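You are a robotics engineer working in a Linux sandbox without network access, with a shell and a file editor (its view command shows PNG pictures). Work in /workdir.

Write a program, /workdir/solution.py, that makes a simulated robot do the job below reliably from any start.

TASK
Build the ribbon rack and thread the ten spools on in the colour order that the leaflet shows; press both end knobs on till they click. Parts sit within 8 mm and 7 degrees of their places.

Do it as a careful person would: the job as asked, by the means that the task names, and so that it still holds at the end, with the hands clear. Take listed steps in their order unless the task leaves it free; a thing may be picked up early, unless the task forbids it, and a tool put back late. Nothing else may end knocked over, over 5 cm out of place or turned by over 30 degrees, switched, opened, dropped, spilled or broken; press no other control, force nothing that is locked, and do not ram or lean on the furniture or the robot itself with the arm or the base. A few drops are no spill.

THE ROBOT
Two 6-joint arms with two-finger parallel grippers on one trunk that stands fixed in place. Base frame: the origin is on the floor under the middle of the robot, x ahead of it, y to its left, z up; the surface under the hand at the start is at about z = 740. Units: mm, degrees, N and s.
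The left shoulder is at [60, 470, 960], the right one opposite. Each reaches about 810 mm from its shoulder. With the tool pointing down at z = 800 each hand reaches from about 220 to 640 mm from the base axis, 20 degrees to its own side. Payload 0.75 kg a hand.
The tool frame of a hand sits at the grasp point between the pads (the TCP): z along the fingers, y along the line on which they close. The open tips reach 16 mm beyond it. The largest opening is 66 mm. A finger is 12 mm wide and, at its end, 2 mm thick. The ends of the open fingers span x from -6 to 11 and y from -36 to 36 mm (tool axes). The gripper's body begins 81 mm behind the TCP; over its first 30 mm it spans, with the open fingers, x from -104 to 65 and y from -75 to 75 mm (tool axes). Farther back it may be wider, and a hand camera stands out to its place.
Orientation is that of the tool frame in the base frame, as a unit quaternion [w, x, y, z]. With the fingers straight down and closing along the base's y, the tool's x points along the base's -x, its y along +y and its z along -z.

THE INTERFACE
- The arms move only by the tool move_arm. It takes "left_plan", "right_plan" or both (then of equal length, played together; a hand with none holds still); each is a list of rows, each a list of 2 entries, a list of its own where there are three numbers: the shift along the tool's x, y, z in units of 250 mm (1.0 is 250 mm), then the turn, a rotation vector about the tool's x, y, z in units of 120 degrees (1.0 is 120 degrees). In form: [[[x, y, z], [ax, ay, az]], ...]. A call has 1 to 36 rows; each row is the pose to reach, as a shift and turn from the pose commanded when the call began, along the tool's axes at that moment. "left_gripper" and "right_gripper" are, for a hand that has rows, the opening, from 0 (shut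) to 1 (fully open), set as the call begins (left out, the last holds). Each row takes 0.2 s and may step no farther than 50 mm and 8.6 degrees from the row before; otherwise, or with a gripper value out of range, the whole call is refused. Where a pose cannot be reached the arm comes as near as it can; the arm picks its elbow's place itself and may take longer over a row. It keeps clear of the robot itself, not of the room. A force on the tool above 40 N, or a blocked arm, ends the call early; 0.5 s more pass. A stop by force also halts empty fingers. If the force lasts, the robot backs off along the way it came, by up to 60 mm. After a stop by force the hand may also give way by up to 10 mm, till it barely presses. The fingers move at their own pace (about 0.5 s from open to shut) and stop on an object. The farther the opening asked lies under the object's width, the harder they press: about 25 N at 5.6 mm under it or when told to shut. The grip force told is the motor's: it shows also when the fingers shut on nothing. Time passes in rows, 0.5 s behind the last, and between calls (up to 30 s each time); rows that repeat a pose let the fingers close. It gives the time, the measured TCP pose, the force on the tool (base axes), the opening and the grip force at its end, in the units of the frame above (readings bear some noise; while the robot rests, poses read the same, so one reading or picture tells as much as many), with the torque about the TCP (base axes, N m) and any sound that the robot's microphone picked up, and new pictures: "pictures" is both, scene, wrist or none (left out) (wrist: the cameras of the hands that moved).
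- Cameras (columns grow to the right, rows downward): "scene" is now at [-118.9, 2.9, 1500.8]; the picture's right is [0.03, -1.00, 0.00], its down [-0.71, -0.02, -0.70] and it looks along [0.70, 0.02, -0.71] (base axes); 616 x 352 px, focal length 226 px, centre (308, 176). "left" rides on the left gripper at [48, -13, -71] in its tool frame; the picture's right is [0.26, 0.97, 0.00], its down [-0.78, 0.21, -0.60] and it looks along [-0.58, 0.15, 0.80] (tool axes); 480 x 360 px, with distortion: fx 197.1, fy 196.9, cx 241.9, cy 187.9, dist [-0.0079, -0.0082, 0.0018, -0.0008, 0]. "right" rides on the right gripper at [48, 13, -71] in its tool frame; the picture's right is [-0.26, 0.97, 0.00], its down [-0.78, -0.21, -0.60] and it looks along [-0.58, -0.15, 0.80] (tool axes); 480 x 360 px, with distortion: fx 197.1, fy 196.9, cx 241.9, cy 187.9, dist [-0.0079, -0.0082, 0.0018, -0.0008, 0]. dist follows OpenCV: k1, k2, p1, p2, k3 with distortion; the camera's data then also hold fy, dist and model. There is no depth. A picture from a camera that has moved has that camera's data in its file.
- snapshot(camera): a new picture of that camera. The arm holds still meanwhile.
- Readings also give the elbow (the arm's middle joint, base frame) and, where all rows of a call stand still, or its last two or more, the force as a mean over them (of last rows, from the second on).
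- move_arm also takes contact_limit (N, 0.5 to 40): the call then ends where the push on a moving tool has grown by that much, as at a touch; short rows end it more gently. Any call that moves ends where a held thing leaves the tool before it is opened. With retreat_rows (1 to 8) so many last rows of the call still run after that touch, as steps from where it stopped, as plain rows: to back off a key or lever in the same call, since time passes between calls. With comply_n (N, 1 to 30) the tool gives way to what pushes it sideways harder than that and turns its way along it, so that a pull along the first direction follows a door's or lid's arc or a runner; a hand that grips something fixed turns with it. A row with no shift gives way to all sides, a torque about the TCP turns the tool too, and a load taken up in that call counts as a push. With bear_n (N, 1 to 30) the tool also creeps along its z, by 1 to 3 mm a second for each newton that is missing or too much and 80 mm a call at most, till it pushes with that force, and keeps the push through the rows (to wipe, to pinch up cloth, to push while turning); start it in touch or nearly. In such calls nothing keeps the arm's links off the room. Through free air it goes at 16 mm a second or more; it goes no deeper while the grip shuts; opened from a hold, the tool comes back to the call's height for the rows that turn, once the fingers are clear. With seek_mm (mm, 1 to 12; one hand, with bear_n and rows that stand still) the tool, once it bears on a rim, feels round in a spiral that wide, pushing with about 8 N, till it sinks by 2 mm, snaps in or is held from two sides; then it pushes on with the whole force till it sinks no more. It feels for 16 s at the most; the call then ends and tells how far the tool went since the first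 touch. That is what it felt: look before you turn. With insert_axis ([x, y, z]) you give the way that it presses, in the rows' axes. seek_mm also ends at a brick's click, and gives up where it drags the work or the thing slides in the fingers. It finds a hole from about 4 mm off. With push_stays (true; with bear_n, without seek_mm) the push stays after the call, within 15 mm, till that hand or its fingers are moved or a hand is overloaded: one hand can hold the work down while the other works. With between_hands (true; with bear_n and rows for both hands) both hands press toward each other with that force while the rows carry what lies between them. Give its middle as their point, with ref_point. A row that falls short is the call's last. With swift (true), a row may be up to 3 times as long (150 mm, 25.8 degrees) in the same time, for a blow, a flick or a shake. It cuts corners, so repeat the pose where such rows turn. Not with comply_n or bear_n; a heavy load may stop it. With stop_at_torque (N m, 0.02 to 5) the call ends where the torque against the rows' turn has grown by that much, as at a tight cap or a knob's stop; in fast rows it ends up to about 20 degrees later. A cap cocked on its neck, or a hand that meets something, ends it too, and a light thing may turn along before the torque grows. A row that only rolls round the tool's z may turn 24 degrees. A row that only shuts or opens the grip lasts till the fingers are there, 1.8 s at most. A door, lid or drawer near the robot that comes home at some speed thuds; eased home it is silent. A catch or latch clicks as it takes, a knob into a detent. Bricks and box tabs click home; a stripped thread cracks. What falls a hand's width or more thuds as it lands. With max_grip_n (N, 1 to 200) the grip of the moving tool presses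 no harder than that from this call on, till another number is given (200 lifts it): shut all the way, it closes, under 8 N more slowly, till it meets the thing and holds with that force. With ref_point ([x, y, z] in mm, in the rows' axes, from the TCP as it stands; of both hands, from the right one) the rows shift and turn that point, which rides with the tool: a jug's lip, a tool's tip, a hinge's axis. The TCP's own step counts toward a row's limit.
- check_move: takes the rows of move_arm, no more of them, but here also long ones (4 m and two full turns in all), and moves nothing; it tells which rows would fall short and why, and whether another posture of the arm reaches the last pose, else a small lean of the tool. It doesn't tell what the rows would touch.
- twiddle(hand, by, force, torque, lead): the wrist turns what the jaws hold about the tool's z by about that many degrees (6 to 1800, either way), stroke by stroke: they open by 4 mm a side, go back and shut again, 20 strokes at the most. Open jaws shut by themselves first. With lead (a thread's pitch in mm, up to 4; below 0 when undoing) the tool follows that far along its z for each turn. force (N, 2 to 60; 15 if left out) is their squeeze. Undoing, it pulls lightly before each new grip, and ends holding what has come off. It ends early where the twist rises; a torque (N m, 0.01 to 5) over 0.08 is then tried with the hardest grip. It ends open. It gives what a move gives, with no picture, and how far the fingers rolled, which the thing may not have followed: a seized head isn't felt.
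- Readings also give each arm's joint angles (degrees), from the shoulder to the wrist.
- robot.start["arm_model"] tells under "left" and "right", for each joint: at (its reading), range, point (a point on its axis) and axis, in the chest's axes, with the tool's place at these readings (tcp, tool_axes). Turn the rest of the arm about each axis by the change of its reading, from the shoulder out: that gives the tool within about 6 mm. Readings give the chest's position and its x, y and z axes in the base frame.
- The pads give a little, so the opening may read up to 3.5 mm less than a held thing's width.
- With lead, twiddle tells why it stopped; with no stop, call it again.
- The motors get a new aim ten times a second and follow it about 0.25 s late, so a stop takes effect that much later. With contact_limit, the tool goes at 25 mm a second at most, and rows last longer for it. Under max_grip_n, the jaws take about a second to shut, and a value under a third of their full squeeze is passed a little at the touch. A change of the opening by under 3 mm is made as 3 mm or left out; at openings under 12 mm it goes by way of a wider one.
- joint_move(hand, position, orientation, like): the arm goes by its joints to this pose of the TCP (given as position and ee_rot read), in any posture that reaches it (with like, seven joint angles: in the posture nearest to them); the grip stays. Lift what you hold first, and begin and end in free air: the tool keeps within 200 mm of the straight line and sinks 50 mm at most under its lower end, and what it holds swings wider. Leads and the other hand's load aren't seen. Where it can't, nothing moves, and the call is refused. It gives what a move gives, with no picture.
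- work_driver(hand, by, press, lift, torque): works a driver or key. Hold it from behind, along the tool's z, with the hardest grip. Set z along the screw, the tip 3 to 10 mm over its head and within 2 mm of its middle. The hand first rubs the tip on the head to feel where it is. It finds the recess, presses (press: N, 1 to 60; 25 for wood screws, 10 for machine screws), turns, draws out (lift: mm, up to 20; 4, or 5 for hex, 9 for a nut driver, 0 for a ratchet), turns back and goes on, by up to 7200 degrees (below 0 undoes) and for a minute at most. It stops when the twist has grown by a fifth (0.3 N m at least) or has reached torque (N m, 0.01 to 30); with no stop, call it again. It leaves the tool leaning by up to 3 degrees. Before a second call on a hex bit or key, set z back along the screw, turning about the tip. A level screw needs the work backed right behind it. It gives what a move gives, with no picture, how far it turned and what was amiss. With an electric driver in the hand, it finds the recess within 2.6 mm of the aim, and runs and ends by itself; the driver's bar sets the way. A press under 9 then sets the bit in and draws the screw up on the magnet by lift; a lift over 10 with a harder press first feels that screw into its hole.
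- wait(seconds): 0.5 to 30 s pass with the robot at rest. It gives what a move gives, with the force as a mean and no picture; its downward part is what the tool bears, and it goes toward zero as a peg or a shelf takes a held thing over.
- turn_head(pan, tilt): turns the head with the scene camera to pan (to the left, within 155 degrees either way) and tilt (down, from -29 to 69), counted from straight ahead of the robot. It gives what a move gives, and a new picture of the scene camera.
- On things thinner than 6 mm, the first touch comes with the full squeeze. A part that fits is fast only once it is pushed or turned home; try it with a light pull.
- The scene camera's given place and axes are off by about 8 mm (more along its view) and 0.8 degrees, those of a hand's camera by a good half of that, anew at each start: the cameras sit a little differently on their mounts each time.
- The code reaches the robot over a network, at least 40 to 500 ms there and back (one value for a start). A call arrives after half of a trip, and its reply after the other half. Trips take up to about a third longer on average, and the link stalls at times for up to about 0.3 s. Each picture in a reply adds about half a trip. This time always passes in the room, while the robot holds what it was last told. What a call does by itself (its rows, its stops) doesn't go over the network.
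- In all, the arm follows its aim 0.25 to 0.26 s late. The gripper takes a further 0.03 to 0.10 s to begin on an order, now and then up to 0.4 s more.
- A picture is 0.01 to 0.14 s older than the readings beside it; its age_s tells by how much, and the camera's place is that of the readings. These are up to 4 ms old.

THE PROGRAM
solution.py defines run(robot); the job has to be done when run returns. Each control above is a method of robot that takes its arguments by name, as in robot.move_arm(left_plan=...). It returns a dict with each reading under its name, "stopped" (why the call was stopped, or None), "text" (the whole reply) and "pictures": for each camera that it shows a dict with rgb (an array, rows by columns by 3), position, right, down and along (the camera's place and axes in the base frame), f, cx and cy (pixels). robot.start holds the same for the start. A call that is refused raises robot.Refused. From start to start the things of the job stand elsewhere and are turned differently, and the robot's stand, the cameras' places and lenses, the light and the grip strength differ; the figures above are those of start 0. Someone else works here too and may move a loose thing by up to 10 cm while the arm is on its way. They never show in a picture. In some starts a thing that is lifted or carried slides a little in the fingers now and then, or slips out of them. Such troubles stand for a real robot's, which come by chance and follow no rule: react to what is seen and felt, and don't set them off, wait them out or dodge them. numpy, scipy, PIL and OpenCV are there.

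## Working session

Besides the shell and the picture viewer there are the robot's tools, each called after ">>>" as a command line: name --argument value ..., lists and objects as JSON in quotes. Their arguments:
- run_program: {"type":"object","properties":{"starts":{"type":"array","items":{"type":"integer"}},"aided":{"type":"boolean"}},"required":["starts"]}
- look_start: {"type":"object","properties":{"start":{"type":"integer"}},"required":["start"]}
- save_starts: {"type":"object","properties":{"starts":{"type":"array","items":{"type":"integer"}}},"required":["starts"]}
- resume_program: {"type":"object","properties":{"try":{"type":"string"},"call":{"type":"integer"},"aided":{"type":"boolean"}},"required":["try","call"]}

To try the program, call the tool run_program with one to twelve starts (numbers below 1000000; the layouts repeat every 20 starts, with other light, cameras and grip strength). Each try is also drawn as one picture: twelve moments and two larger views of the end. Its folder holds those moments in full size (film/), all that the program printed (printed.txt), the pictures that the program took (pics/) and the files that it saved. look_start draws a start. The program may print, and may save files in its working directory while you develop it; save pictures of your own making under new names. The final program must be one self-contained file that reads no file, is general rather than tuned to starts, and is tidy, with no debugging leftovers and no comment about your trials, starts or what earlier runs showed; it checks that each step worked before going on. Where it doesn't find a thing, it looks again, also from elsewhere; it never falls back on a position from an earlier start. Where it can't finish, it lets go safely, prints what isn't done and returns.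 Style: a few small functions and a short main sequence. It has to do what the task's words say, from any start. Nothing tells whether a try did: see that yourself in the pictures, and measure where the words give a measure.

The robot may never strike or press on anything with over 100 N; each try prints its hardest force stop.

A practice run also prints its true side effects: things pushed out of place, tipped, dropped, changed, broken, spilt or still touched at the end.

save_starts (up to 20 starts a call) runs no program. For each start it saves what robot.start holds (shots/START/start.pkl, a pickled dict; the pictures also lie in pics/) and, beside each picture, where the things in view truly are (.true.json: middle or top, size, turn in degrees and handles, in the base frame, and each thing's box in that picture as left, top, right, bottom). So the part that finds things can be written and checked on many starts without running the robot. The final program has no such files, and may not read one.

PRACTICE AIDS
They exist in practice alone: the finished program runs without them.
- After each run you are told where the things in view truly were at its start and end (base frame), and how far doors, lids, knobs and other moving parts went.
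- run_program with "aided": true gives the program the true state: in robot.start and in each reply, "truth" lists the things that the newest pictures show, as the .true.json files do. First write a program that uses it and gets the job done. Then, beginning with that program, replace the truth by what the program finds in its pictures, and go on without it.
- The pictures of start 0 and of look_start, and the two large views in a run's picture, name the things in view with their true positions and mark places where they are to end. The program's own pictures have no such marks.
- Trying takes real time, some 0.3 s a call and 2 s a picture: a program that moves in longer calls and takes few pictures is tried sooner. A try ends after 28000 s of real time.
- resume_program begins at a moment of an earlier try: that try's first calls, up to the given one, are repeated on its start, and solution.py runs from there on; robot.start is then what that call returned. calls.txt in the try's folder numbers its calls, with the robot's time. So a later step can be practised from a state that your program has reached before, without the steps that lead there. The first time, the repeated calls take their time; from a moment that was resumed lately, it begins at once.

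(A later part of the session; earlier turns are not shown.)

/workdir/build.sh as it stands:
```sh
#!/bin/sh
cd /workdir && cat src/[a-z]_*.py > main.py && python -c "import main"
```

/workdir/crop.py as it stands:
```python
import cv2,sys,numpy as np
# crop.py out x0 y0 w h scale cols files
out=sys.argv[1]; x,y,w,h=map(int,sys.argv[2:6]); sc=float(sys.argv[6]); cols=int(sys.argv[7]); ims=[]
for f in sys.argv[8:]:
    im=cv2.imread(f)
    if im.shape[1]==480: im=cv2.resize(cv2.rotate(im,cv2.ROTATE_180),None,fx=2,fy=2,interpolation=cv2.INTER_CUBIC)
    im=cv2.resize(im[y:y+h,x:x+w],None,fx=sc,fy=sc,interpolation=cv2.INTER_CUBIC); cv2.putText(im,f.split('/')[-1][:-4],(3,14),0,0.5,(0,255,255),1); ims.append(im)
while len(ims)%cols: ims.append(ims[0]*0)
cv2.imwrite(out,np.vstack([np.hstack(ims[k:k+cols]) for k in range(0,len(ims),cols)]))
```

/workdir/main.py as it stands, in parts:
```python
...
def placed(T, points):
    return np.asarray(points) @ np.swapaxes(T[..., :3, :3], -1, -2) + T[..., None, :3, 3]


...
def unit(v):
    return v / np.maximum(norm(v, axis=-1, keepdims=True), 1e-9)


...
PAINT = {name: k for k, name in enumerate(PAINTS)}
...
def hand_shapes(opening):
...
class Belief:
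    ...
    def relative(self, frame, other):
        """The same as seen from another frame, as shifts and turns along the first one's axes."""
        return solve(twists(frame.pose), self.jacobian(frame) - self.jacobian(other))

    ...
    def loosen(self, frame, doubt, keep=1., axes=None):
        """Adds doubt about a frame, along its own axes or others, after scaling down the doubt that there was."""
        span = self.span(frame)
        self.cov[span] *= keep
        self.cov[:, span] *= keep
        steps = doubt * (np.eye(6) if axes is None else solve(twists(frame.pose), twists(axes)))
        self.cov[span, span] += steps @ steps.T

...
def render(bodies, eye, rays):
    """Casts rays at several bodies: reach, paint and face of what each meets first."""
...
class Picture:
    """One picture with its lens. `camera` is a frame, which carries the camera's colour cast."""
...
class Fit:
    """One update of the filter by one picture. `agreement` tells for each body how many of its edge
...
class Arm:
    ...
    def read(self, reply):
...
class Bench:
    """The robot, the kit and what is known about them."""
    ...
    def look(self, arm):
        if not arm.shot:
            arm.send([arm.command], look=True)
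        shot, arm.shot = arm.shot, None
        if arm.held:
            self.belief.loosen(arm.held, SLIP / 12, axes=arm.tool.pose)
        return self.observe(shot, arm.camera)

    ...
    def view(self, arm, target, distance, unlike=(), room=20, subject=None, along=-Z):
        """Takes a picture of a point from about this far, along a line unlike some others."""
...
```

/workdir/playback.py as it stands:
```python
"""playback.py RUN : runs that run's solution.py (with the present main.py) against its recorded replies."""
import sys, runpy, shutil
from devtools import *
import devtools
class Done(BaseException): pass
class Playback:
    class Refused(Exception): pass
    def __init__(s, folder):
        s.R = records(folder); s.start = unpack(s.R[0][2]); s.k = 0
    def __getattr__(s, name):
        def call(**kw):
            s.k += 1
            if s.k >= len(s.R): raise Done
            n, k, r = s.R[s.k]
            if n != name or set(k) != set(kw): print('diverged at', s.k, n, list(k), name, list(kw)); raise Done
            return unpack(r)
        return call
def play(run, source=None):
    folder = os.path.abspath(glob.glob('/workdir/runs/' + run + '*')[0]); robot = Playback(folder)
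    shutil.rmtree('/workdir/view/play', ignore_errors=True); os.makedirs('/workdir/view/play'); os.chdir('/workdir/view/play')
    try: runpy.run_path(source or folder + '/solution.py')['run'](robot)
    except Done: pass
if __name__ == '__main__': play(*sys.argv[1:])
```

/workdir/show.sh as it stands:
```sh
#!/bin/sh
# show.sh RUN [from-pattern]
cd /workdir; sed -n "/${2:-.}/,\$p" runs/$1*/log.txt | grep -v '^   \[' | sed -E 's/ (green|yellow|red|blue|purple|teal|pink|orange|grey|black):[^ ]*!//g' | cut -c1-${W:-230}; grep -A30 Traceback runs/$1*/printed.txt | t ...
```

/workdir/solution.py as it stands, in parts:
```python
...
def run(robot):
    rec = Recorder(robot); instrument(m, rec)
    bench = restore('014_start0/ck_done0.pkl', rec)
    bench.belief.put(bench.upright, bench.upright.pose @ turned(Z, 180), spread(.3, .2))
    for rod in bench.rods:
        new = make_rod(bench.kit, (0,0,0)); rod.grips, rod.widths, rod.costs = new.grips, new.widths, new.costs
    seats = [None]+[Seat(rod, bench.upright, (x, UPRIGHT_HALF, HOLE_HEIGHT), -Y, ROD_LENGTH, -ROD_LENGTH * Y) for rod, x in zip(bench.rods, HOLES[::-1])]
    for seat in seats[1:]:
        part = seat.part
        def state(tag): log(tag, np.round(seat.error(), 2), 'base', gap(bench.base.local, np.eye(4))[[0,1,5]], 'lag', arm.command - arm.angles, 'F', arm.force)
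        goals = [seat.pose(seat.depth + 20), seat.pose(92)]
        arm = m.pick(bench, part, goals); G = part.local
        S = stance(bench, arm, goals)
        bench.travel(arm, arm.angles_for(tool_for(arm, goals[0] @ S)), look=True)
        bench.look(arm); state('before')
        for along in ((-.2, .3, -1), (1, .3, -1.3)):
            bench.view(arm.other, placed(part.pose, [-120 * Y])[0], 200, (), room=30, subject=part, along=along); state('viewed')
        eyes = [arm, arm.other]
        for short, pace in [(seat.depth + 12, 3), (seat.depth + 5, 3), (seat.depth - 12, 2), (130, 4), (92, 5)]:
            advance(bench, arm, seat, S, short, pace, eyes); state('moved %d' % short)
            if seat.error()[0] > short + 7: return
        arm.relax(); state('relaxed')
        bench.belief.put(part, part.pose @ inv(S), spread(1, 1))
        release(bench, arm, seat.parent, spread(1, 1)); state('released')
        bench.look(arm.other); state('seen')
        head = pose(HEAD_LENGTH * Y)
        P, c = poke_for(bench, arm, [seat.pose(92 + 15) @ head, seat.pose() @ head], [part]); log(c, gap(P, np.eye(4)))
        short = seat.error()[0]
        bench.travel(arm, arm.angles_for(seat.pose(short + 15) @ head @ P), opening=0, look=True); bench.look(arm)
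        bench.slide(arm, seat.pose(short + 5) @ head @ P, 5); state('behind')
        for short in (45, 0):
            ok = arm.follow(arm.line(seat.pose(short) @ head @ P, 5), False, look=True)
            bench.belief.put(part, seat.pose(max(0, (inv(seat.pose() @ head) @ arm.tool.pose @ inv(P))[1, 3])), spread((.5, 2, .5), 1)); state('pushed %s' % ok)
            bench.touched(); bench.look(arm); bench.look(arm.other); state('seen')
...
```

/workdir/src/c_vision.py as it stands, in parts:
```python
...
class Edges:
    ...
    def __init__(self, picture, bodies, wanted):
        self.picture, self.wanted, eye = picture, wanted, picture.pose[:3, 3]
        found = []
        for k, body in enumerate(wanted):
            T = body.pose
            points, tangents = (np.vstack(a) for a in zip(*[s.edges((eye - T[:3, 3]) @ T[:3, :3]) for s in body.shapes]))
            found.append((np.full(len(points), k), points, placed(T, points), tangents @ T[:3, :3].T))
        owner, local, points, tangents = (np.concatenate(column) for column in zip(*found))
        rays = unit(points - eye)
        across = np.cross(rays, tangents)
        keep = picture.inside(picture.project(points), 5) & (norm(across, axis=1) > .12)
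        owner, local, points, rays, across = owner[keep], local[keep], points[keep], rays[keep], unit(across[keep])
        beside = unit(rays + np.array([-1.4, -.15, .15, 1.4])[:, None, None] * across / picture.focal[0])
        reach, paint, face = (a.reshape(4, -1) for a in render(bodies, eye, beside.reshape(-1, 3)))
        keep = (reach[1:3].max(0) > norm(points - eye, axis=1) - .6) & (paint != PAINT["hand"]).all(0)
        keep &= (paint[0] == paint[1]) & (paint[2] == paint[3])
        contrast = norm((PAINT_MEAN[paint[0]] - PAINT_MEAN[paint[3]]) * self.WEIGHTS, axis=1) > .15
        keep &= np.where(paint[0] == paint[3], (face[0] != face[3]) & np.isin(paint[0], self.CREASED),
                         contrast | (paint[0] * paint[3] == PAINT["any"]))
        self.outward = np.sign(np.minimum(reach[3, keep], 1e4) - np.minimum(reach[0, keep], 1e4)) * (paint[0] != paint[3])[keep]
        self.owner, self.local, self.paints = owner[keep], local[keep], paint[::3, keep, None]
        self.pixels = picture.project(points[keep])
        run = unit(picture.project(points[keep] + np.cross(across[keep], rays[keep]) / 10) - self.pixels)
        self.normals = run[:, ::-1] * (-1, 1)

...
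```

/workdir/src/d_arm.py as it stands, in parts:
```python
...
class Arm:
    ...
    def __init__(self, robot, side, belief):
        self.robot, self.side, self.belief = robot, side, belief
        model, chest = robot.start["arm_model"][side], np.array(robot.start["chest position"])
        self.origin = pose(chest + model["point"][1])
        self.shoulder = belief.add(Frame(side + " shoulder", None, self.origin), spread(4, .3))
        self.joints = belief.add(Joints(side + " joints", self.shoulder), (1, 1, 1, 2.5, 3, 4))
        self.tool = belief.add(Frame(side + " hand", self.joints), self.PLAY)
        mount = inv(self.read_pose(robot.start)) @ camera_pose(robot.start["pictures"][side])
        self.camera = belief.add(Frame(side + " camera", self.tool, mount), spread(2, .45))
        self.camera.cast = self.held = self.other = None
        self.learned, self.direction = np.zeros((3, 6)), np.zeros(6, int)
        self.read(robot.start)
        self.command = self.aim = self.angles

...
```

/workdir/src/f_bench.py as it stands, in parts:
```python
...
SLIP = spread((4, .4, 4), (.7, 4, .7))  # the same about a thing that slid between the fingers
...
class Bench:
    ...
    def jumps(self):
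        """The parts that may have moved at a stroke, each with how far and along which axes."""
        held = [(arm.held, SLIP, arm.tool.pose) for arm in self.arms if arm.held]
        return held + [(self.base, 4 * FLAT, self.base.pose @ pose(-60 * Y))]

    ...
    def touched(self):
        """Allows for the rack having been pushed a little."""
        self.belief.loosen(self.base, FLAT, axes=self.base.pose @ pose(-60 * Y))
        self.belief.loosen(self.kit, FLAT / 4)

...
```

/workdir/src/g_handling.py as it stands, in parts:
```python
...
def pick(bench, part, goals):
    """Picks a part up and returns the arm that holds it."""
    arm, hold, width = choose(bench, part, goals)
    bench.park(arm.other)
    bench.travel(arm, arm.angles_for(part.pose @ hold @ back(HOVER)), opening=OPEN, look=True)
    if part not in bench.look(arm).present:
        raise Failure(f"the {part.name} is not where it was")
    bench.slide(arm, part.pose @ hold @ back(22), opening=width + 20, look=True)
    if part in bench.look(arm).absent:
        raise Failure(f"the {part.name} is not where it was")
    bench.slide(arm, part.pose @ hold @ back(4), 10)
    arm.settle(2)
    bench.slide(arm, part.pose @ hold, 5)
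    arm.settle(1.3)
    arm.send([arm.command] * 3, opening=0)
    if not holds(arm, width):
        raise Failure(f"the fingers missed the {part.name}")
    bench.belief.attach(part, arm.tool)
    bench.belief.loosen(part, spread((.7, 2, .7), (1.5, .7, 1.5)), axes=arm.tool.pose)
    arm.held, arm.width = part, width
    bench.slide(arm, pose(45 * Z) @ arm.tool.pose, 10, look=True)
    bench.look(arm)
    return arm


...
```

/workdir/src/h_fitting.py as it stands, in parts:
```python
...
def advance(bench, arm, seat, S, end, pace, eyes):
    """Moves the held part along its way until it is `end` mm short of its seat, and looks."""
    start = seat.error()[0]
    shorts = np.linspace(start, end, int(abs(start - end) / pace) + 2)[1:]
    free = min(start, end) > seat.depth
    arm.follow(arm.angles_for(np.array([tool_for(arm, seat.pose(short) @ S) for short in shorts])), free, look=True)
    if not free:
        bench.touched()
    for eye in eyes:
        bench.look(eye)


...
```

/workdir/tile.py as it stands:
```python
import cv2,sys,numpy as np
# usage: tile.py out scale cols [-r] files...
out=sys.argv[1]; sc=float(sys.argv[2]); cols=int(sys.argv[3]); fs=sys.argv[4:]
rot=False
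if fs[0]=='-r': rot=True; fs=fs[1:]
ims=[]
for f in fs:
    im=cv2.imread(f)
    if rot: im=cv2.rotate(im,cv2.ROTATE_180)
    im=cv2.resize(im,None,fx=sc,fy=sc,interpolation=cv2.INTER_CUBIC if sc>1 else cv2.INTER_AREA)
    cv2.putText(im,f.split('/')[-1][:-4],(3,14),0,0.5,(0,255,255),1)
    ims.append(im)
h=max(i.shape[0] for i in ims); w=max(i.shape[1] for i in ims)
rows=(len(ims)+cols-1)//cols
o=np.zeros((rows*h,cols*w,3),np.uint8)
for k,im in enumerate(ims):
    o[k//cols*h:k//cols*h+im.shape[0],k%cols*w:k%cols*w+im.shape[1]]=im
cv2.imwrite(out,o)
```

View /workdir/view/a.jpg

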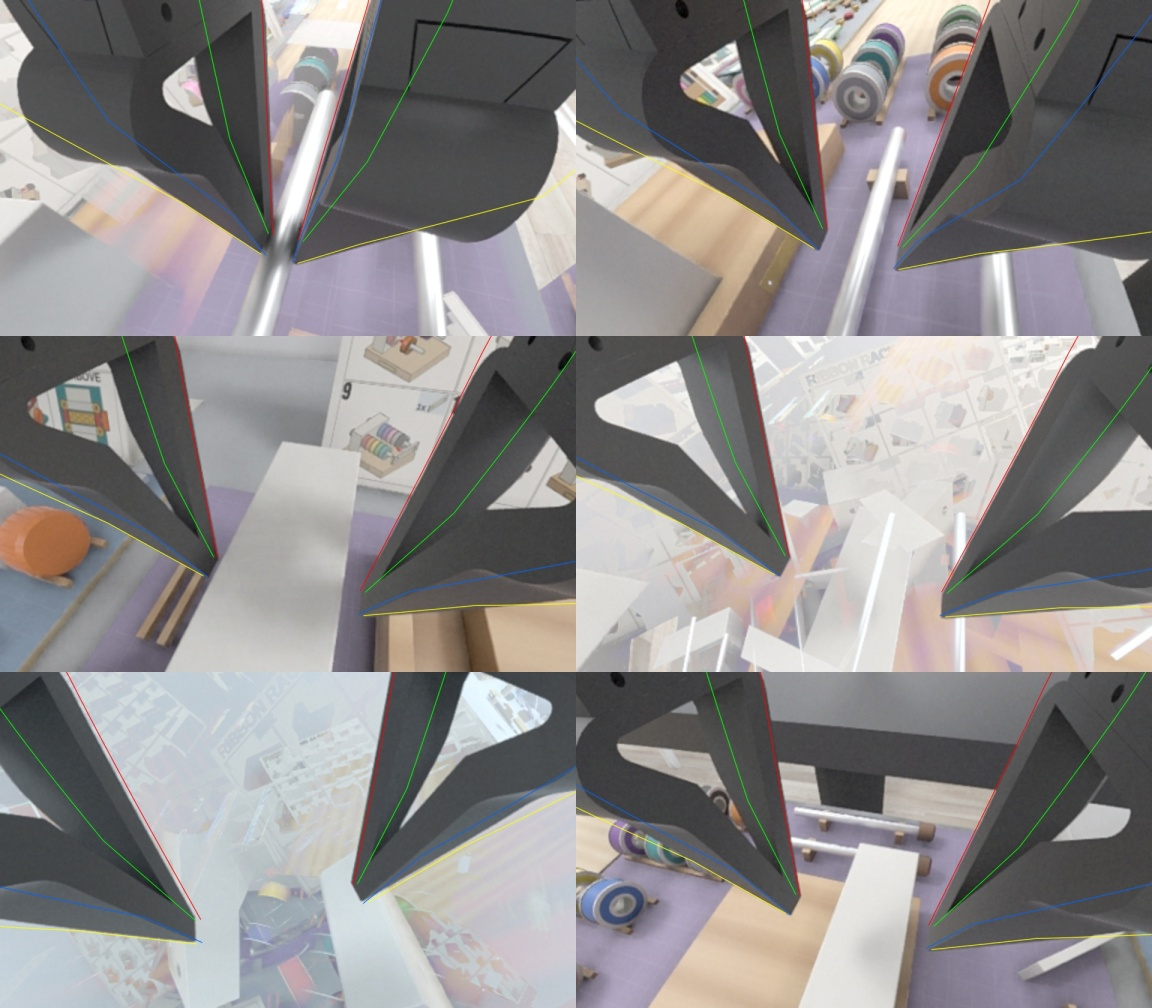

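```bash
cd /workdir && python - <<'EOF'
import re
s=open('src/a_shapes.py').read()
s=re.sub(r'FINGER = .*', 'FINGER = [(16, (-3, 7), (0, 2)), (-20, (-15, 16), (3.7, 17)), (-55, (-29, 28), (7.7, 25)), (-81, (-25, 25), (8.5, 25))]', s)
open('src/a_shapes.py','w').write(s)
EOF
./build.sh; cat > t17.py <<'EOF'
from playback import *
import main as m
from main import *
obs=m.Bench.observe; own=int(sys.argv[2])
def o(self,shot,camera):
    arm=self.arms[0]; rod=self.rods[0]
    if own and camera is not arm.camera: return Fit(self.belief,Picture(shot,camera))
    fit=obs(self,shot,camera)
    if arm.held:
        pts=placed(inv(arm.tool.pose)@rod.pose,[-169.7*Y,10*Y])
        J=self.belief.relative(rod,self.upright); C=J@self.belief.cov@J.T; A=np.c_[np.eye(3),np.radians(np.cross(np.eye(3),-169.7*Y)).T]
        R=(inv(self.upright.pose)@rod.pose)[:3,:3]
        print(self.robot.calls,camera.name[0],'tip/head in hand',pts.ravel(),'tip in upright',placed(inv(self.upright.pose)@rod.pose,[-169.7*Y])[0]-(43,21,69.2),'sd',np.sqrt(np.diag(R@A@C@A.T@R.T)),np.round(fit.agreement[rod],2),np.round(fit.agreement[self.upright],2))
    return fit
m.Bench.observe=o
play(sys.argv[1])
EOF
python t17.py 020 0; python t17.py 020 1; python crop.py view/a.jpg 380 60 240 400 2 4 view/play/ov/0{46,50,52,54}.jpg
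```

```text
46 l tip/head in hand [-103.78   -0.19    7.73   75.92    0.4     8.69] tip in upright [-174.03 -168.46  -12.65] sd [0.53 0.82 0.62] [89.    0.55] [41.    0.98]
47 l tip/head in hand [-103.68   -0.03    7.48   76.01    0.28    9.02] tip in upright [ 0.41 21.09  3.03] sd [0.26 0.92 0.54] [75.    0.64] [56.    0.95]
48 r tip/head in hand [-103.52   -0.03    7.32   76.17    0.26    8.76] tip in upright [ 0.66 21.6   2.65] sd [0.21 0.48 0.36] [75.    0.83] [107.     0.79]
49 r tip/head in hand [-103.64   -0.03    7.56   76.05    0.16    8.39] tip in upright [ 0.73 21.67  2.19] sd [0.22 0.37 0.31] [116.     0.74] [129.    0.9]
50 l tip/head in hand [-103.7     0.05    7.53   76.      0.1     8.49] tip in upright [-0.97 10.56  0.74] sd [0.21 0.49 0.36] [72.    0.61] [59.   0.9]
51 r tip/head in hand [-103.5    -0.22    5.45   76.17    0.37    8.58] tip in upright [-1.28 10.72  2.29] sd [1.22 1.65 1.41] [78.    0.72] [126.     0.86]
52 l tip/head in hand [-103.75   -0.59    4.78   75.92    0.19    8.32] tip in upright [-2.33  4.86  4.78] sd [0.39 1.13 1.14] [62.    0.71] [46.    0.96]
53 r tip/head in hand [-103.53   -0.61    4.8    76.13    0.24    8.56] tip in upright [-2.3   4.89  4.86] sd [0.36 0.84 0.56] [90.    0.81] [125.     0.89]
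54 l tip/head in hand [-103.65   -0.74    4.5    76.01    0.3     8.41] tip in upright [ 2.02 -2.77  0.95] sd [0.33 0.98 0.79] [67.    0.66] [44.    0.73]
55 r tip/head in hand [-104.34   -1.17    6.43   75.33    0.66    9.09] tip in upright [ 1.55 -3.1  -0.93] sd [1.25 1.5  1.3 ] [101.     0.76] [125.     0.86]
46 l tip/head in hand [-103.78   -0.19    7.73   75.92    0.4     8.69] tip in upright [-174.03 -168.46  -12.65] sd [0.53 0.82 0.62] [89.    0.55] [41.    0.98]
47 l tip/head in hand [-103.68   -0.03    7.48   76.01    0.28    9.02] tip in upright [ 0.41 21.09  3.03] sd [0.26 0.92 0.54] [75.    0.64] [56.    0.95]
overlay not enough values to unpack (expected 4, got 0)
overlay not enough values to unpack (expected 4, got 0)
50 l tip/head in hand [-103.61    0.04    7.44   76.08    0.23    9.13] tip in upright [-0.92 10.51  0.76] sd [0.24 0.96 0.55] [74.    0.62] [59.   0.9]
overlay not enough values to unpack (expected 4, got 0)
52 l tip/head in hand [-103.53    0.04    7.56   76.16    0.21    9.  ] tip in upright [-1.64  4.88  1.93] sd [0.23 1.   0.57] [71.    0.63] [51.    0.92]
overlay not enough values to unpack (expected 4, got 0)
54 l tip/head in hand [-103.61    0.04    7.53   76.09    0.22    8.26] tip in upright [ 2.82 -2.81 -2.14] sd [0.3  1.13 0.84] [69.    0.67] [48.    0.71]
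overlay not enough values to unpack (expected 4, got 0)
```

View /workdir/view/a.jpg

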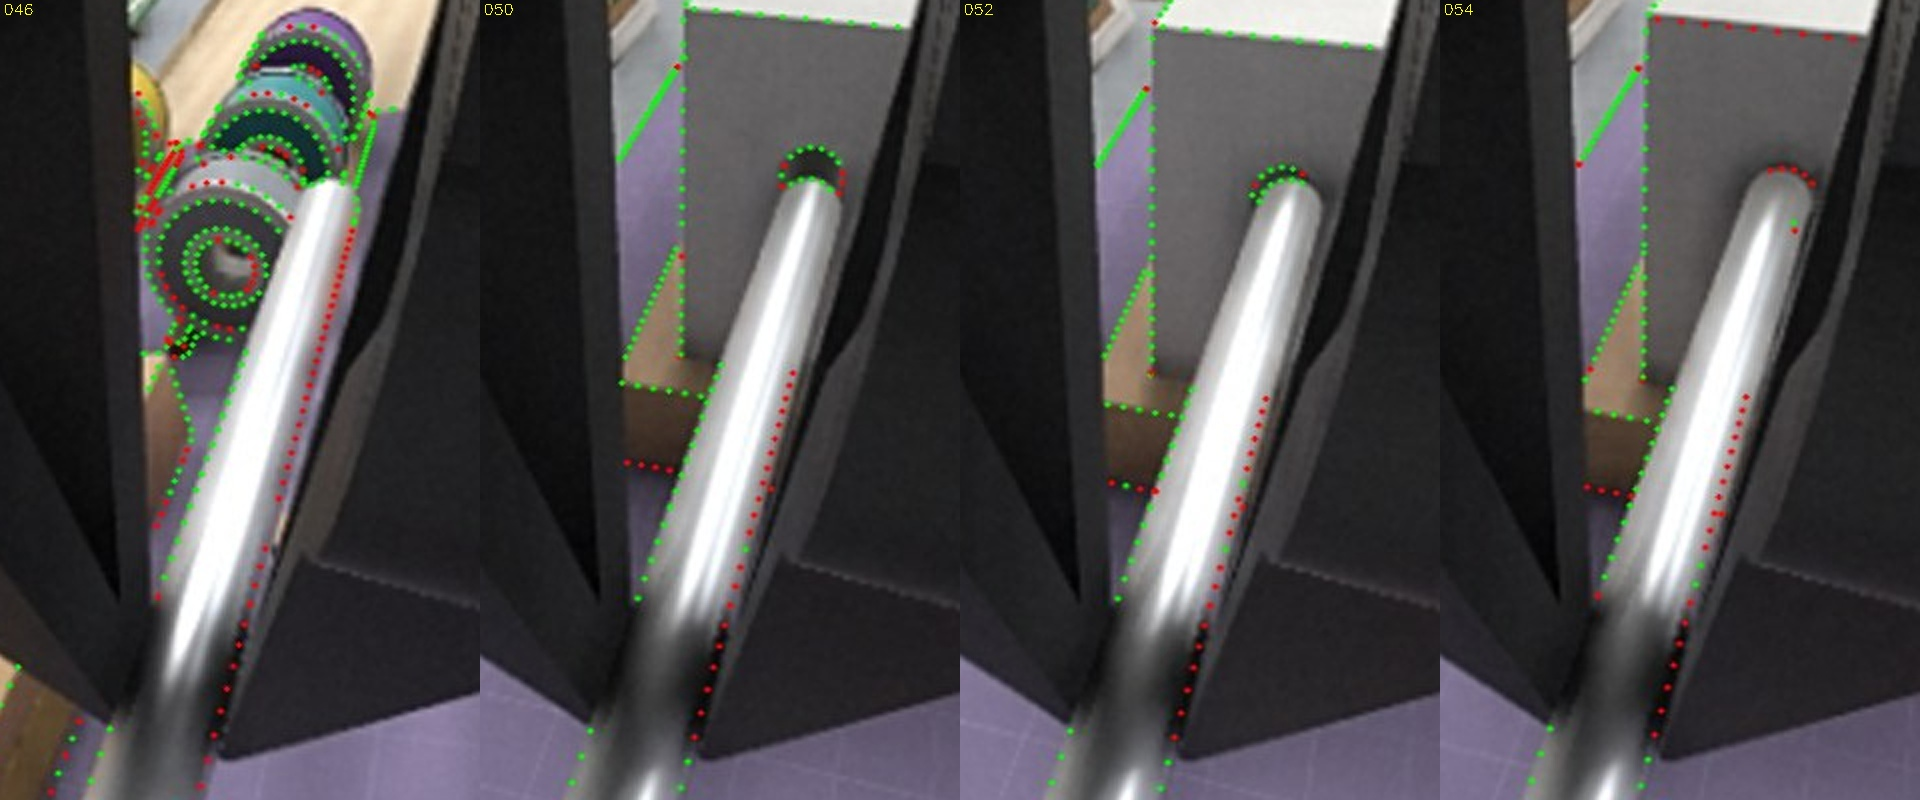

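```bash
cd /workdir && python - <<'EOF'
s=open('solution.py').read()
s=s.replace("""        for along in ((-.2, .3, -1), (1, .3, -1.3)):
            bench.view(arm.other, placed(part.pose, [-120 * Y])[0], 200, (), room=30, subject=part, along=along); state('viewed')
        eyes = [arm, arm.other]
""","        eyes = [arm]\n").replace("        bench.look(arm.other); state('seen')\n        head","        head").replace(" bench.look(arm.other);","")
s=s.replace("    seats = [None]","    for arm in bench.arms: arm.tool.shapes = hand_shapes(round(arm.opening))\n    seats = [None]")
open('solution.py','w').write(s)
EOF
cat runs/020_start0/calls.txt | sed -n 1,5p; grep -n "" runs/014_start0/calls.txt | tail -3
```

```text
1 1.0 s joint_move
2 5.6 s move_arm
3 6.7 s joint_move
4 12.3 s move_arm
5 13.7 s turn_head
34:34 106.4 s move_arm
35:35 107.8 s move_arm
36:36 109.6 s move_arm
```

>>> resume_program --try "014_start0" --call 36

```text
start 0: the program ran to its end; ended at 150 s after 13 calls; force stops 0; side effects: ribbon rod0 is still touched; picture: runs/021_start0/film.png
truly, at the start (base frame, mm): white upright middle [480.0, 251.0, 797.0], turned -90.0 degrees; headed rod middle [342.0, 104.0, 767.0], turned 0.0 degrees; blue ribbon spool middle [471.0, -105.0, 772.0], turned 0.0 degrees; purple ribbon spool middle [388.0, -161.0, 772.0], turned 0.0 degrees; pink ribbon spool middle [554.0, -105.0, 772.0], turned 0.0 degrees; grey ribbon spool middle [388.0, -49.0, 772.0], turned 0.0 degrees; black ribbon spool middle [305.0, -105.0, 772.0], turned 0.0 degrees; headed rod middle [286.0, 104.0, 767.0], turned 0.0 degrees; red ribbon spool middle [554.0, -161.0, 772.0], turned 0.0 degrees; orange ribbon spool middle [305.0, -49.0, 772.0],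 turned 0.0 degrees; yellow ribbon spool middle [471.0, -161.0, 772.0], turned 0.0 degrees; green ribbon spool middle [305.0, -161.0, 772.0], turned 0.0 degrees; teal ribbon spool middle [388.0, -105.0, 772.0], turned 0.0 degrees; white tie bar middle [400.0, 340.0, 765.0], turned 35.0 degrees; brown end knob middle [325.0, 330.0, 761.0], turned 0.0 degrees; brown end knob middle [325.0, 267.0, 761.0], turned 0.0 degrees
truly, at the end (base frame, mm): white upright middle [479.0, 156.0, 806.0], turned 89.0 degrees; headed rod middle [525.0, 226.0, 824.0], turned -178.0 degrees; blue ribbon spool middle [471.0, -106.0, 772.0], turned 0.0 degrees; purple ribbon spool middle [388.0, -162.0, 772.0], turned 0.0 degrees; pink ribbon spool middle [554.0, -106.0, 772.0], turned 0.0 degrees; grey ribbon spool middle [388.0, -50.0, 772.0], turned 0.0 degrees; black ribbon spool middle [305.0, -106.0, 772.0], turned 0.0 degrees; headed rod middle [286.0, 104.0, 767.0], turned 0.0 degrees; red ribbon spool middle [554.0, -162.0, 772.0], turned 0.0 degrees; orange ribbon spool middle [305.0, -50.0, 772.0], turned 0.0 degrees; yellow ribbon spool middle [471.0, -162.0, 772.0], turned 0.0 degrees; green ribbon spool middle [305.0, -162.0, 772.0], turned 0.0 degrees; teal ribbon spool middle [388.0, -106.0, 772.0], turned 0.0 degrees; white tie bar middle [400.0, 340.0, 765.0], turned 35.0 degrees; brown end knob middle [325.0, 330.0, 761.0], turned 0.0 degrees; brown end knob middle [325.0, 267.0, 761.0], turned 0.0 degrees
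```

```bash
cd /workdir && W=250 ./show.sh 021; tail -12 runs/021*/log.txt | cut -c1-200; ls runs/021*/ov; python crop.py view/a.jpg 380 0 240 400 1.5 5 $(ls runs/021*/ov/* | tail -5)
```

```text
== pick rod
[37] left camera 0.3s kit:417/0.82/0.84 rod:113/0.84/0.76
[38] left camera 0.8s kit:242/0.79/0.84 rod:106/0.83/0.78
[43] left camera 1.1s kit:168/0.76/0.82 rod:93/0.51/0.82
[44] left camera 0.6s kit:195/0.81/0.80 rod:74/0.53/0.85
before [190.9    2.78   0.28] base [-0.19  0.22  0.06] lag [ 0.19 -0.5  -0.75 -0.06 -0.2  -0.  ] F [-7.7  2.1  2. ]
[45] left camera 1.0s kit:184/0.81/0.84 rod:73/0.59/0.84
moved 181 [182.42   1.31   0.07] base [-0.19  0.21  0.06] lag [-0.4  -0.61 -0.84  0.12 -0.07 -0.16] F [-9.4  3.7  0.1]
[46] left camera 1.0s kit:152/0.86/0.85 rod:73/0.59/0.83
moved 174 [174.57   0.49   0.07] base [-0.21  0.21  0.07] lag [-0.36 -0.6  -0.83  0.15  0.03 -0.07] F [-9.4  4.4  0. ]
[47] left camera 1.0s kit:117/0.77/0.88 base:30/0.43/0.18! rod:61/0.59/0.80
moved 157 [158.71   0.83   0.21] base [-0.29  0.15  0.  ] lag [-0.44 -0.63 -0.65  0.03 -0.28 -0.37] F [-10.7   5.1  -0.5]
[48] left camera 1.1s kit:99/0.74/0.91 base:46/0.43/0.18! rod:49/0.73/0.83
moved 130 [132.81   4.42   2.89] base [-0.4  -0.38 -0.02] lag [-0.46 -0.41 -1.2  -0.04  0.21 -0.26] F [-10.5   5.9   0.7]
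[49] left camera 1.4s kit:89/0.73/0.90 rod:49/0.55/0.81
moved 92 [127.49  14.45   6.79] base [ 4.27 -1.24 -1.7 ] lag [-3.3  -0.19 -1.54 -1.57 -1.37 -0.83] F [-20.1  20.2   6.9]
   [46] l n3 miss [ 0.4 -0.1 -0.2] q [-21.  37.  79.  -1.  66.  72.] F [-9.4  4.4  0. ] open 11.0
[46] left camera 1.0s kit:152/0.86/0.85 rod:73/0.59/0.83 red:26/0.92/0.23!
moved 174 [174.57   0.49   0.07] base [-0.21  0.21  0.07] lag [-0.36 -0.6  -0.83  0.15  0.03 -0.07] F [-9.4  4.4  0. ]
   [47] l n9 miss [1.  0.9 0.5] q [-23.  38.  76.  -1.  67.  71.] F [-10.7   5.1  -0.5] open 11.0
[47] left camera 1.0s kit:117/0.77/0.88 base:30/0.43/0.18! rod:61/0.59/0.80 red:33/0.88/0.18! pink:17/0.88/0.16!
moved 157 [158.71   0.83   0.21] base [-0.29  0.15  0.  ] lag [-0.44 -0.63 -0.65  0.03 -0.28 -0.37] F [-10.7   5.1  -0.5]
   [48] l n8 miss [ 0.1  1.7 -0.1] q [-26.  40.  73.  -1.  69.  67.] F [-10.5   5.9   0.7] open 11.0
[48] left camera 1.1s kit:99/0.74/0.91 base:46/0.43/0.18! rod:49/0.73/0.83 red:35/0.74/0.25! pink:50/0.66/0.24!
moved 130 [132.81   4.42   2.89] base [-0.4  -0.38 -0.02] lag [-0.46 -0.41 -1.2  -0.04  0.21 -0.26] F [-10.5   5.9   0.7]
   [49] l n9 miss [ 8.6 31.   0.3] q [-26.  43.  68.  -2.  71.  67.] F [-20.1  20.2   6.9] open 11.4
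[49] left camera 1.4s kit:89/0.73/0.90 rod:49/0.55/0.81 red:33/0.91/0.19! pink:56/0.66/0.24!
moved 92 [127.49  14.45   6.79] base [ 4.27 -1.24 -1.7 ] lag [-3.3  -0.19 -1.54 -1.57 -1.37 -0.83] F [-20.1  20.2   6.9]
037.jpg
038.jpg
043.jpg
044.jpg
045.jpg
046.jpg
047.jpg
048.jpg
049.jpg
```

View /workdir/view/a.jpg

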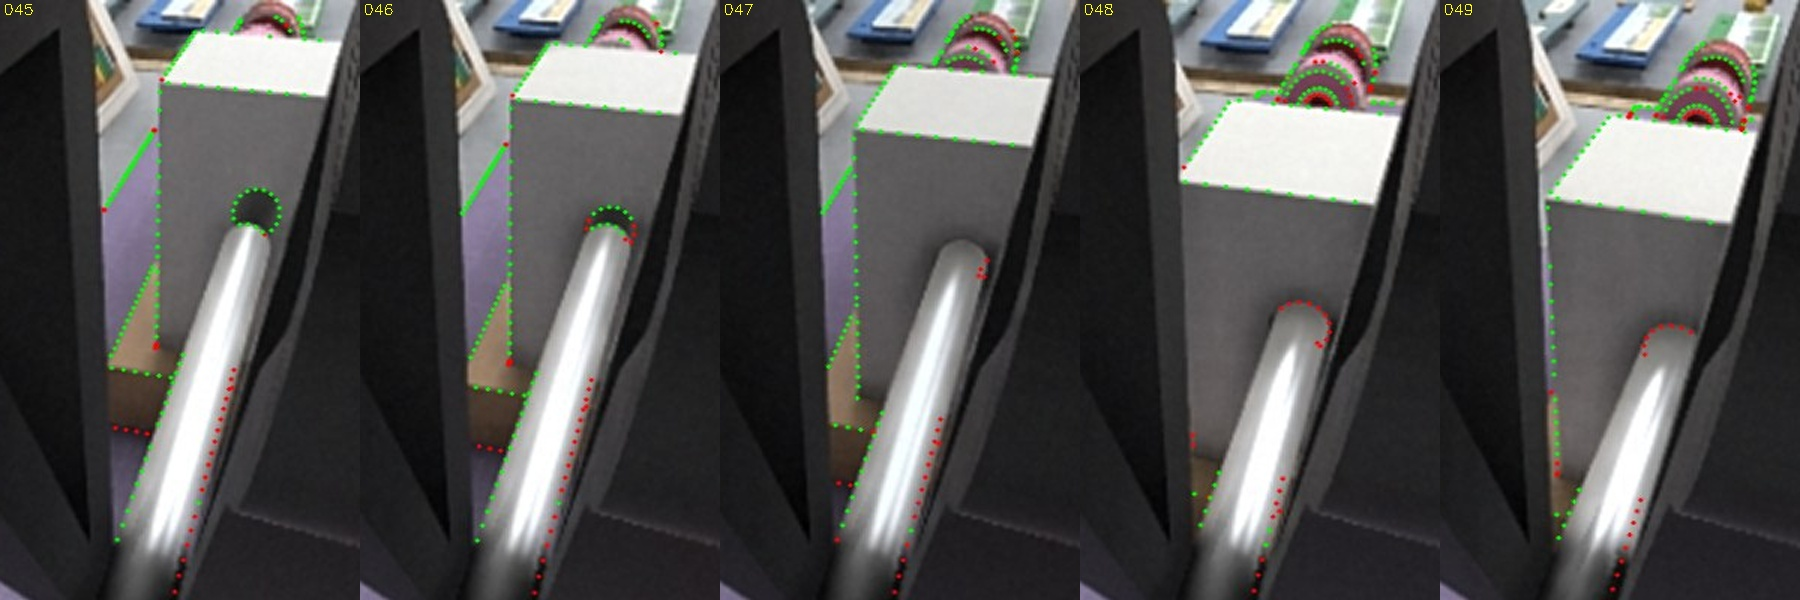

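```bash
cd /workdir && python - <<'EOF'
def sub(f,a,b):
    s=open(f).read(); assert a in s,(f,a); open(f,'w').write(s.replace(a,b))
sub('src/c_vision.py','''        keep = (reach[1:3].max(0) > norm(points - eye, axis=1) - .6) & (paint != PAINT["hand"]).all(0)
''','''        keep = (reach[1:3].max(0) > norm(points - eye, axis=1) - .6) & (paint != PAINT["hand"]).all(0)
        hands = [body for body in bodies if body.shapes[0].paint == PAINT["hand"]]
        for side in (-6, 6):
            keep &= np.isinf(render(hands, eye, unit(rays + side * across / picture.focal[0]))[0])
''')
sub('src/f_bench.py','''for arm in self.arms if arm.held]''','''for arm in self.arms if arm.held and not arm.guided]''')
sub('src/f_bench.py','''        if arm.held:
            self.belief.loosen(arm.held, SLIP / 12''','''        if arm.held and not arm.guided:
            self.belief.loosen(arm.held, SLIP / 12''')
sub('src/d_arm.py','''self.camera.cast = self.held = self.other = None''','''self.camera.cast = self.held = self.other = self.guided = None''')
sub('src/h_fitting.py','''    if not free:
        bench.touched()''','''    arm.guided = not free
    if not free:
        bench.touched()''')
sub('src/g_handling.py','''    arm.held, arm.width = part, width''','''    arm.held, arm.width, arm.guided = part, width, False''')
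sub('solution.py',"arm.tool.shapes = hand_shapes(round(arm.opening))","arm.tool.shapes = hand_shapes(round(arm.opening)); arm.guided = False")
EOF
./build.sh; python t17.py 021 1
```

```text
43 l tip/head in hand [-103.21    0.13    7.44   76.48    0.14    8.23] tip in upright [-175.37 -168.46  -12.51] sd [0.54 0.83 0.61] [50.    0.88] [39.  1.]
44 l tip/head in hand [-103.21    0.21    7.2    76.49    0.05    8.24] tip in upright [ 0.92 21.14  2.63] sd [0.28 0.91 0.55] [48.    0.75] [52.    0.98]
45 l tip/head in hand [-103.16    0.27    7.31   76.54   -0.04    8.4 ] tip in upright [ 0.61 12.65 -1.21] sd [0.25 0.95 0.56] [49.   0.8] [52.    0.94]
46 l tip/head in hand [-103.14    0.32    7.43   76.56   -0.11    8.35] tip in upright [ 0.38  4.74 -0.44] sd [0.24 1.   0.58] [48.    0.81] [49.    0.92]
47 l tip/head in hand [-103.14    0.37    7.42   76.56   -0.14    8.22] tip in upright [  0.84 -11.09   0.15] sd [0.29 1.07 0.59] [39.    0.85] [46.    0.98]
48 l tip/head in hand [-103.14    0.43    7.35   76.56   -0.16    8.04] tip in upright [  0.73 -37.53  -0.36] sd [0.27 1.05 0.59] [34.    0.88] [25.    0.96]
49 l tip/head in hand [-103.14    0.47    7.34   76.56   -0.12    8.03] tip in upright [  6.61 -44.59   0.5 ] sd [0.26 1.09 0.6 ] [33.    0.03] [37.    0.84]
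```

>>> resume_program --try "014_start0" --call 36

```text
start 0: the program ran to its end; ended at 208 s after 35 calls; force stops 0; side effects: ribbon rod1 is still touched; picture: runs/022_start0/film.png
truly, at the start (base frame, mm): white upright middle [480.0, 251.0, 797.0], turned -90.0 degrees; headed rod middle [342.0, 104.0, 767.0], turned 0.0 degrees; blue ribbon spool middle [471.0, -105.0, 772.0], turned 0.0 degrees; purple ribbon spool middle [388.0, -161.0, 772.0], turned 0.0 degrees; pink ribbon spool middle [554.0, -105.0, 772.0], turned 0.0 degrees; grey ribbon spool middle [388.0, -49.0, 772.0], turned 0.0 degrees; black ribbon spool middle [305.0, -105.0, 772.0], turned 0.0 degrees; headed rod middle [286.0, 104.0, 767.0], turned 0.0 degrees; red ribbon spool middle [554.0, -161.0, 772.0], turned 0.0 degrees; orange ribbon spool middle [305.0, -49.0, 772.0], turned 0.0 degrees; yellow ribbon spool middle [471.0, -161.0, 772.0], turned 0.0 degrees; green ribbon spool middle [305.0, -161.0, 772.0], turned 0.0 degrees; teal ribbon spool middle [388.0, -105.0, 772.0], turned 0.0 degrees; white tie bar middle [400.0, 340.0, 765.0], turned 35.0 degrees; brown end knob middle [325.0, 330.0, 761.0], turned 0.0 degrees; brown end knob middle [325.0, 267.0, 761.0], turned 0.0 degrees
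truly, at the end (base frame, mm): white upright middle [475.0, 157.0, 804.0], turned 90.0 degrees; headed rod middle [518.0, 104.0, 824.0], turned 175.0 degrees; blue ribbon spool middle [471.0, -106.0, 773.0], turned 0.0 degrees; purple ribbon spool middle [388.0, -162.0, 773.0], turned 0.0 degrees; pink ribbon spool middle [554.0, -106.0, 773.0], turned 0.0 degrees; grey ribbon spool middle [388.0, -50.0, 773.0], turned 0.0 degrees; black ribbon spool middle [305.0, -106.0, 773.0], turned 0.0 degrees; headed rod middle [434.0, 252.0, 822.0], turned -12.0 degrees; red ribbon spool middle [554.0, -162.0, 773.0], turned 0.0 degrees; orange ribbon spool middle [305.0, -50.0, 773.0], turned 0.0 degrees; yellow ribbon spool middle [471.0, -162.0, 773.0], turned 0.0 degrees; green ribbon spool middle [305.0, -162.0, 773.0], turned 0.0 degrees; teal ribbon spool middle [388.0, -106.0, 773.0], turned 0.0 degrees; white tie bar middle [400.0, 340.0, 765.0], turned 35.0 degrees; brown end knob middle [325.0, 330.0, 761.0], turned 0.0 degrees; brown end knob middle [325.0, 267.0, 761.0], turned 0.0 degrees
```

```bash
cd /workdir && W=250 ./show.sh 022; ls runs/022*/ov; python tile.py view/a.jpg .5 4 $(ls runs/022*/ov/* | sed -n '8,23p')
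```

```text
== pick rod
[37] left camera 0.3s kit:405/0.82/0.84 rod:113/0.82/0.76
[38] left camera 0.8s kit:238/0.80/0.84 rod:106/0.82/0.78
[44] left camera 0.8s kit:137/0.80/0.82 rod:50/0.86/0.82
[45] left camera 0.3s kit:191/0.80/0.80 rod:49/0.84/0.85
before [190.06   4.41   0.23] base [-0.18  0.25  0.06] lag [ 0.34 -0.3  -0.81 -0.07 -0.03  0.21] F [-6.6  1.9  1. ]
[46] left camera 0.7s kit:174/0.87/0.84 rod:49/0.80/0.83
moved 181 [181.39   1.97   0.09] base [-0.13  0.23  0.05] lag [-0.33 -0.24 -1.35 -0.03  0.48 -0.17] F [-9.5  3.6  0.3]
[47] left camera 0.7s kit:133/0.88/0.84 rod:49/0.80/0.81
moved 174 [174.47   2.29   0.28] base [-0.1   0.22  0.04] lag [-0.27 -0.46 -1.07 -0.02 -0.03 -0.24] F [-5.7  3.1  1.5]
[48] left camera 0.7s kit:103/0.78/0.90 base:18/0.50/0.22! rod:40/0.85/0.83
moved 157 [158.61   1.34   0.21] base [-0.11 -0.36 -0.08] lag [-0.37 -0.68 -0.68 -0.13 -0.06 -0.33] F [-10.4   5.1   0.9]
[49] left camera 0.7s kit:100/0.79/0.92 base:42/0.60/0.19! rod:34/1.00/0.83
moved 130 [130.38   1.48   0.31] base [-0.07 -0.49 -0.11] lag [-0.45 -0.72 -0.61  0.13 -0.25 -0.19] F [-9.5  5.6  0.5]
[50] left camera 0.3s kit:126/0.90/0.82 rod:31/0.77/0.77
moved 92 [92.27  1.02  0.21] base [ 0.27 -0.43 -0.08] lag [-0.34 -0.61 -0.76 -0.12 -0.09 -0.45] F [-11.5   7.5  -0.2]
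relaxed [92.29  0.8   0.33] base [ 0.27 -0.43 -0.08] lag [ 0.06 -1.39 -0.35 -0.06 -0.38  0.06] F [-7.3  3.6 -1.3]
[53] left camera 0.3s kit:278/0.79/0.84 rod:68/0.88/0.87 rod:43/0.26/0.55!
released [93.04  1.    0.52] base [ 0.26 -0.42 -0.12] lag [-0.02 -2.57 -0.52 -0.07 -0.1   0.02] F [ 0.9 -0.4 -4.6]
0.8061858117450561 [ -0.    13.43   9.2  100.84 100.84 -41.77]
[54] left camera 0.7s kit:276/0.72/0.89 base:143/0.65/0.24! rod:0/0.00/-1.00?
behind [93.05  1.01  0.53] base [ 0.21 -0.45 -0.12] lag [-0.31 -2.01 -0.8  -0.18 -0.07 -0.63] F [ 1.2 -0.1 -4.7]
pushed True [46.12  0.    0.  ] base [ 0.21 -0.45 -0.12] lag [-0.43 -0.46 -1.07 -0.08 -0.01 -0.66] F [-7.   2.3  2.4]
[56] left camera 0.8s kit:179/0.80/0.83 base:123/0.57/0.24! rod:0/0.00/-1.00?
seen [46.12  0.    0.  ] base [-0.12 -0.56 -0.12] lag [-0.43 -0.46 -1.07 -0.08 -0.01 -0.66] F [-7.   2.3  2.4]
pushed True [1.59 0.   0.  ] base [-0.12 -0.56 -0.12] lag [-0.42 -0.52 -0.99 -0.11  0.18 -0.53] F [-9.5  3.8  2.9]
[57] left camera 1.0s kit:116/0.92/0.79 rod:0/0.00/-1.00?
seen [1.59 0.   0.  ] base [-0.05 -0.42 -0.19] lag [-0.42 -0.52 -0.99 -0.11  0.18 -0.53] F [-9.5  3.8  2.9]
pressed [1.59 0.   0.  ] base [-0.05 -0.42 -0.19] lag [-0.78 -1.31 -0.7  -0.39  0.01  0.07] F [-2.6  2.5 -0.7]
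relaxed [1.59 0.   0.  ] base [-0.05 -0.42 -0.19] lag [ 0.02 -1.19 -0.47 -0.23  0.02  0.05] F [ 0.   0.5 -1.2]
[60] left camera 0.8s kit:184/0.85/0.78 rod:35/0.54/0.38
seen [1.24 0.45 0.24] base [-0.41 -0.27 -0.09] lag [ 0.4  -2.19 -0.09 -0.04  0.38 -0.4 ] F [ 8.2 -2.2 -5.4]
[ 0.24  1.24  0.14  0.18  0.   -0.16]
## checkpoint done1 call 60
== pick rod
[61] left camera 0.8s kit:478/0.84/0.85 rod:124/0.81/0.81
[62] left camera 0.8s kit:296/0.92/0.84 rod:117/0.74/0.85
[66] left camera 0.9s kit:145/0.81/0.87 rod:57/0.77/0.84
[67] left camera 0.3s kit:272/0.90/0.82 rod:42/0.79/0.80
before [190.37   3.16   0.09] base [-0.4  -0.   -0.04] lag [ 0.12 -0.34 -0.28  0.07  0.21 -0.1 ] F [ 0.1 -1.4  3.2]
[68] left camera 0.3s kit:282/0.91/0.84 rod:41/0.83/0.82
moved 181 [183.76   2.69   0.46] base [-0.41 -0.01 -0.04] lag [-0.45 -0.51 -0.94 -0.    0.27 -0.39] F [-7.3  4.1  1. ]
[69] left camera 0.3s kit:261/0.91/0.85 rod:41/0.78/0.79
moved 174 [174.04   1.03   0.13] base [-0.42 -0.02 -0.04] lag [-0.31 -0.28 -0.97  0.17  0.01 -0.06] F [-7.7  4.1  1. ]
[70] left camera 0.3s kit:208/0.88/0.86 rod:34/0.71/0.78
moved 157 [159.21   0.95   0.32] base [-0.44 -0.04 -0.03] lag [-0.41 -0.45 -0.88 -0.09 -0.   -0.25] F [-6.4  4.6 -0.2]
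[71] left camera 0.3s kit:191/0.85/0.87 rod:33/0.33/0.78?
moved 130 [149.11   5.96   1.85] base [ 0.16 -0.28 -0.04] lag [-2.25 -0.33 -1.51 -1.16 -1.01 -0.7 ] F [-13.   16.9   5.9]
037.jpg
038.jpg
044.jpg
045.jpg
046.jpg
047.jpg
048.jpg
049.jpg
050.jpg
053.jpg
054.jpg
056.jpg
057.jpg
060.jpg
061.jpg
062.jpg
066.jpg
067.jpg
068.jpg
069.jpg
070.jpg
071.jpg
```

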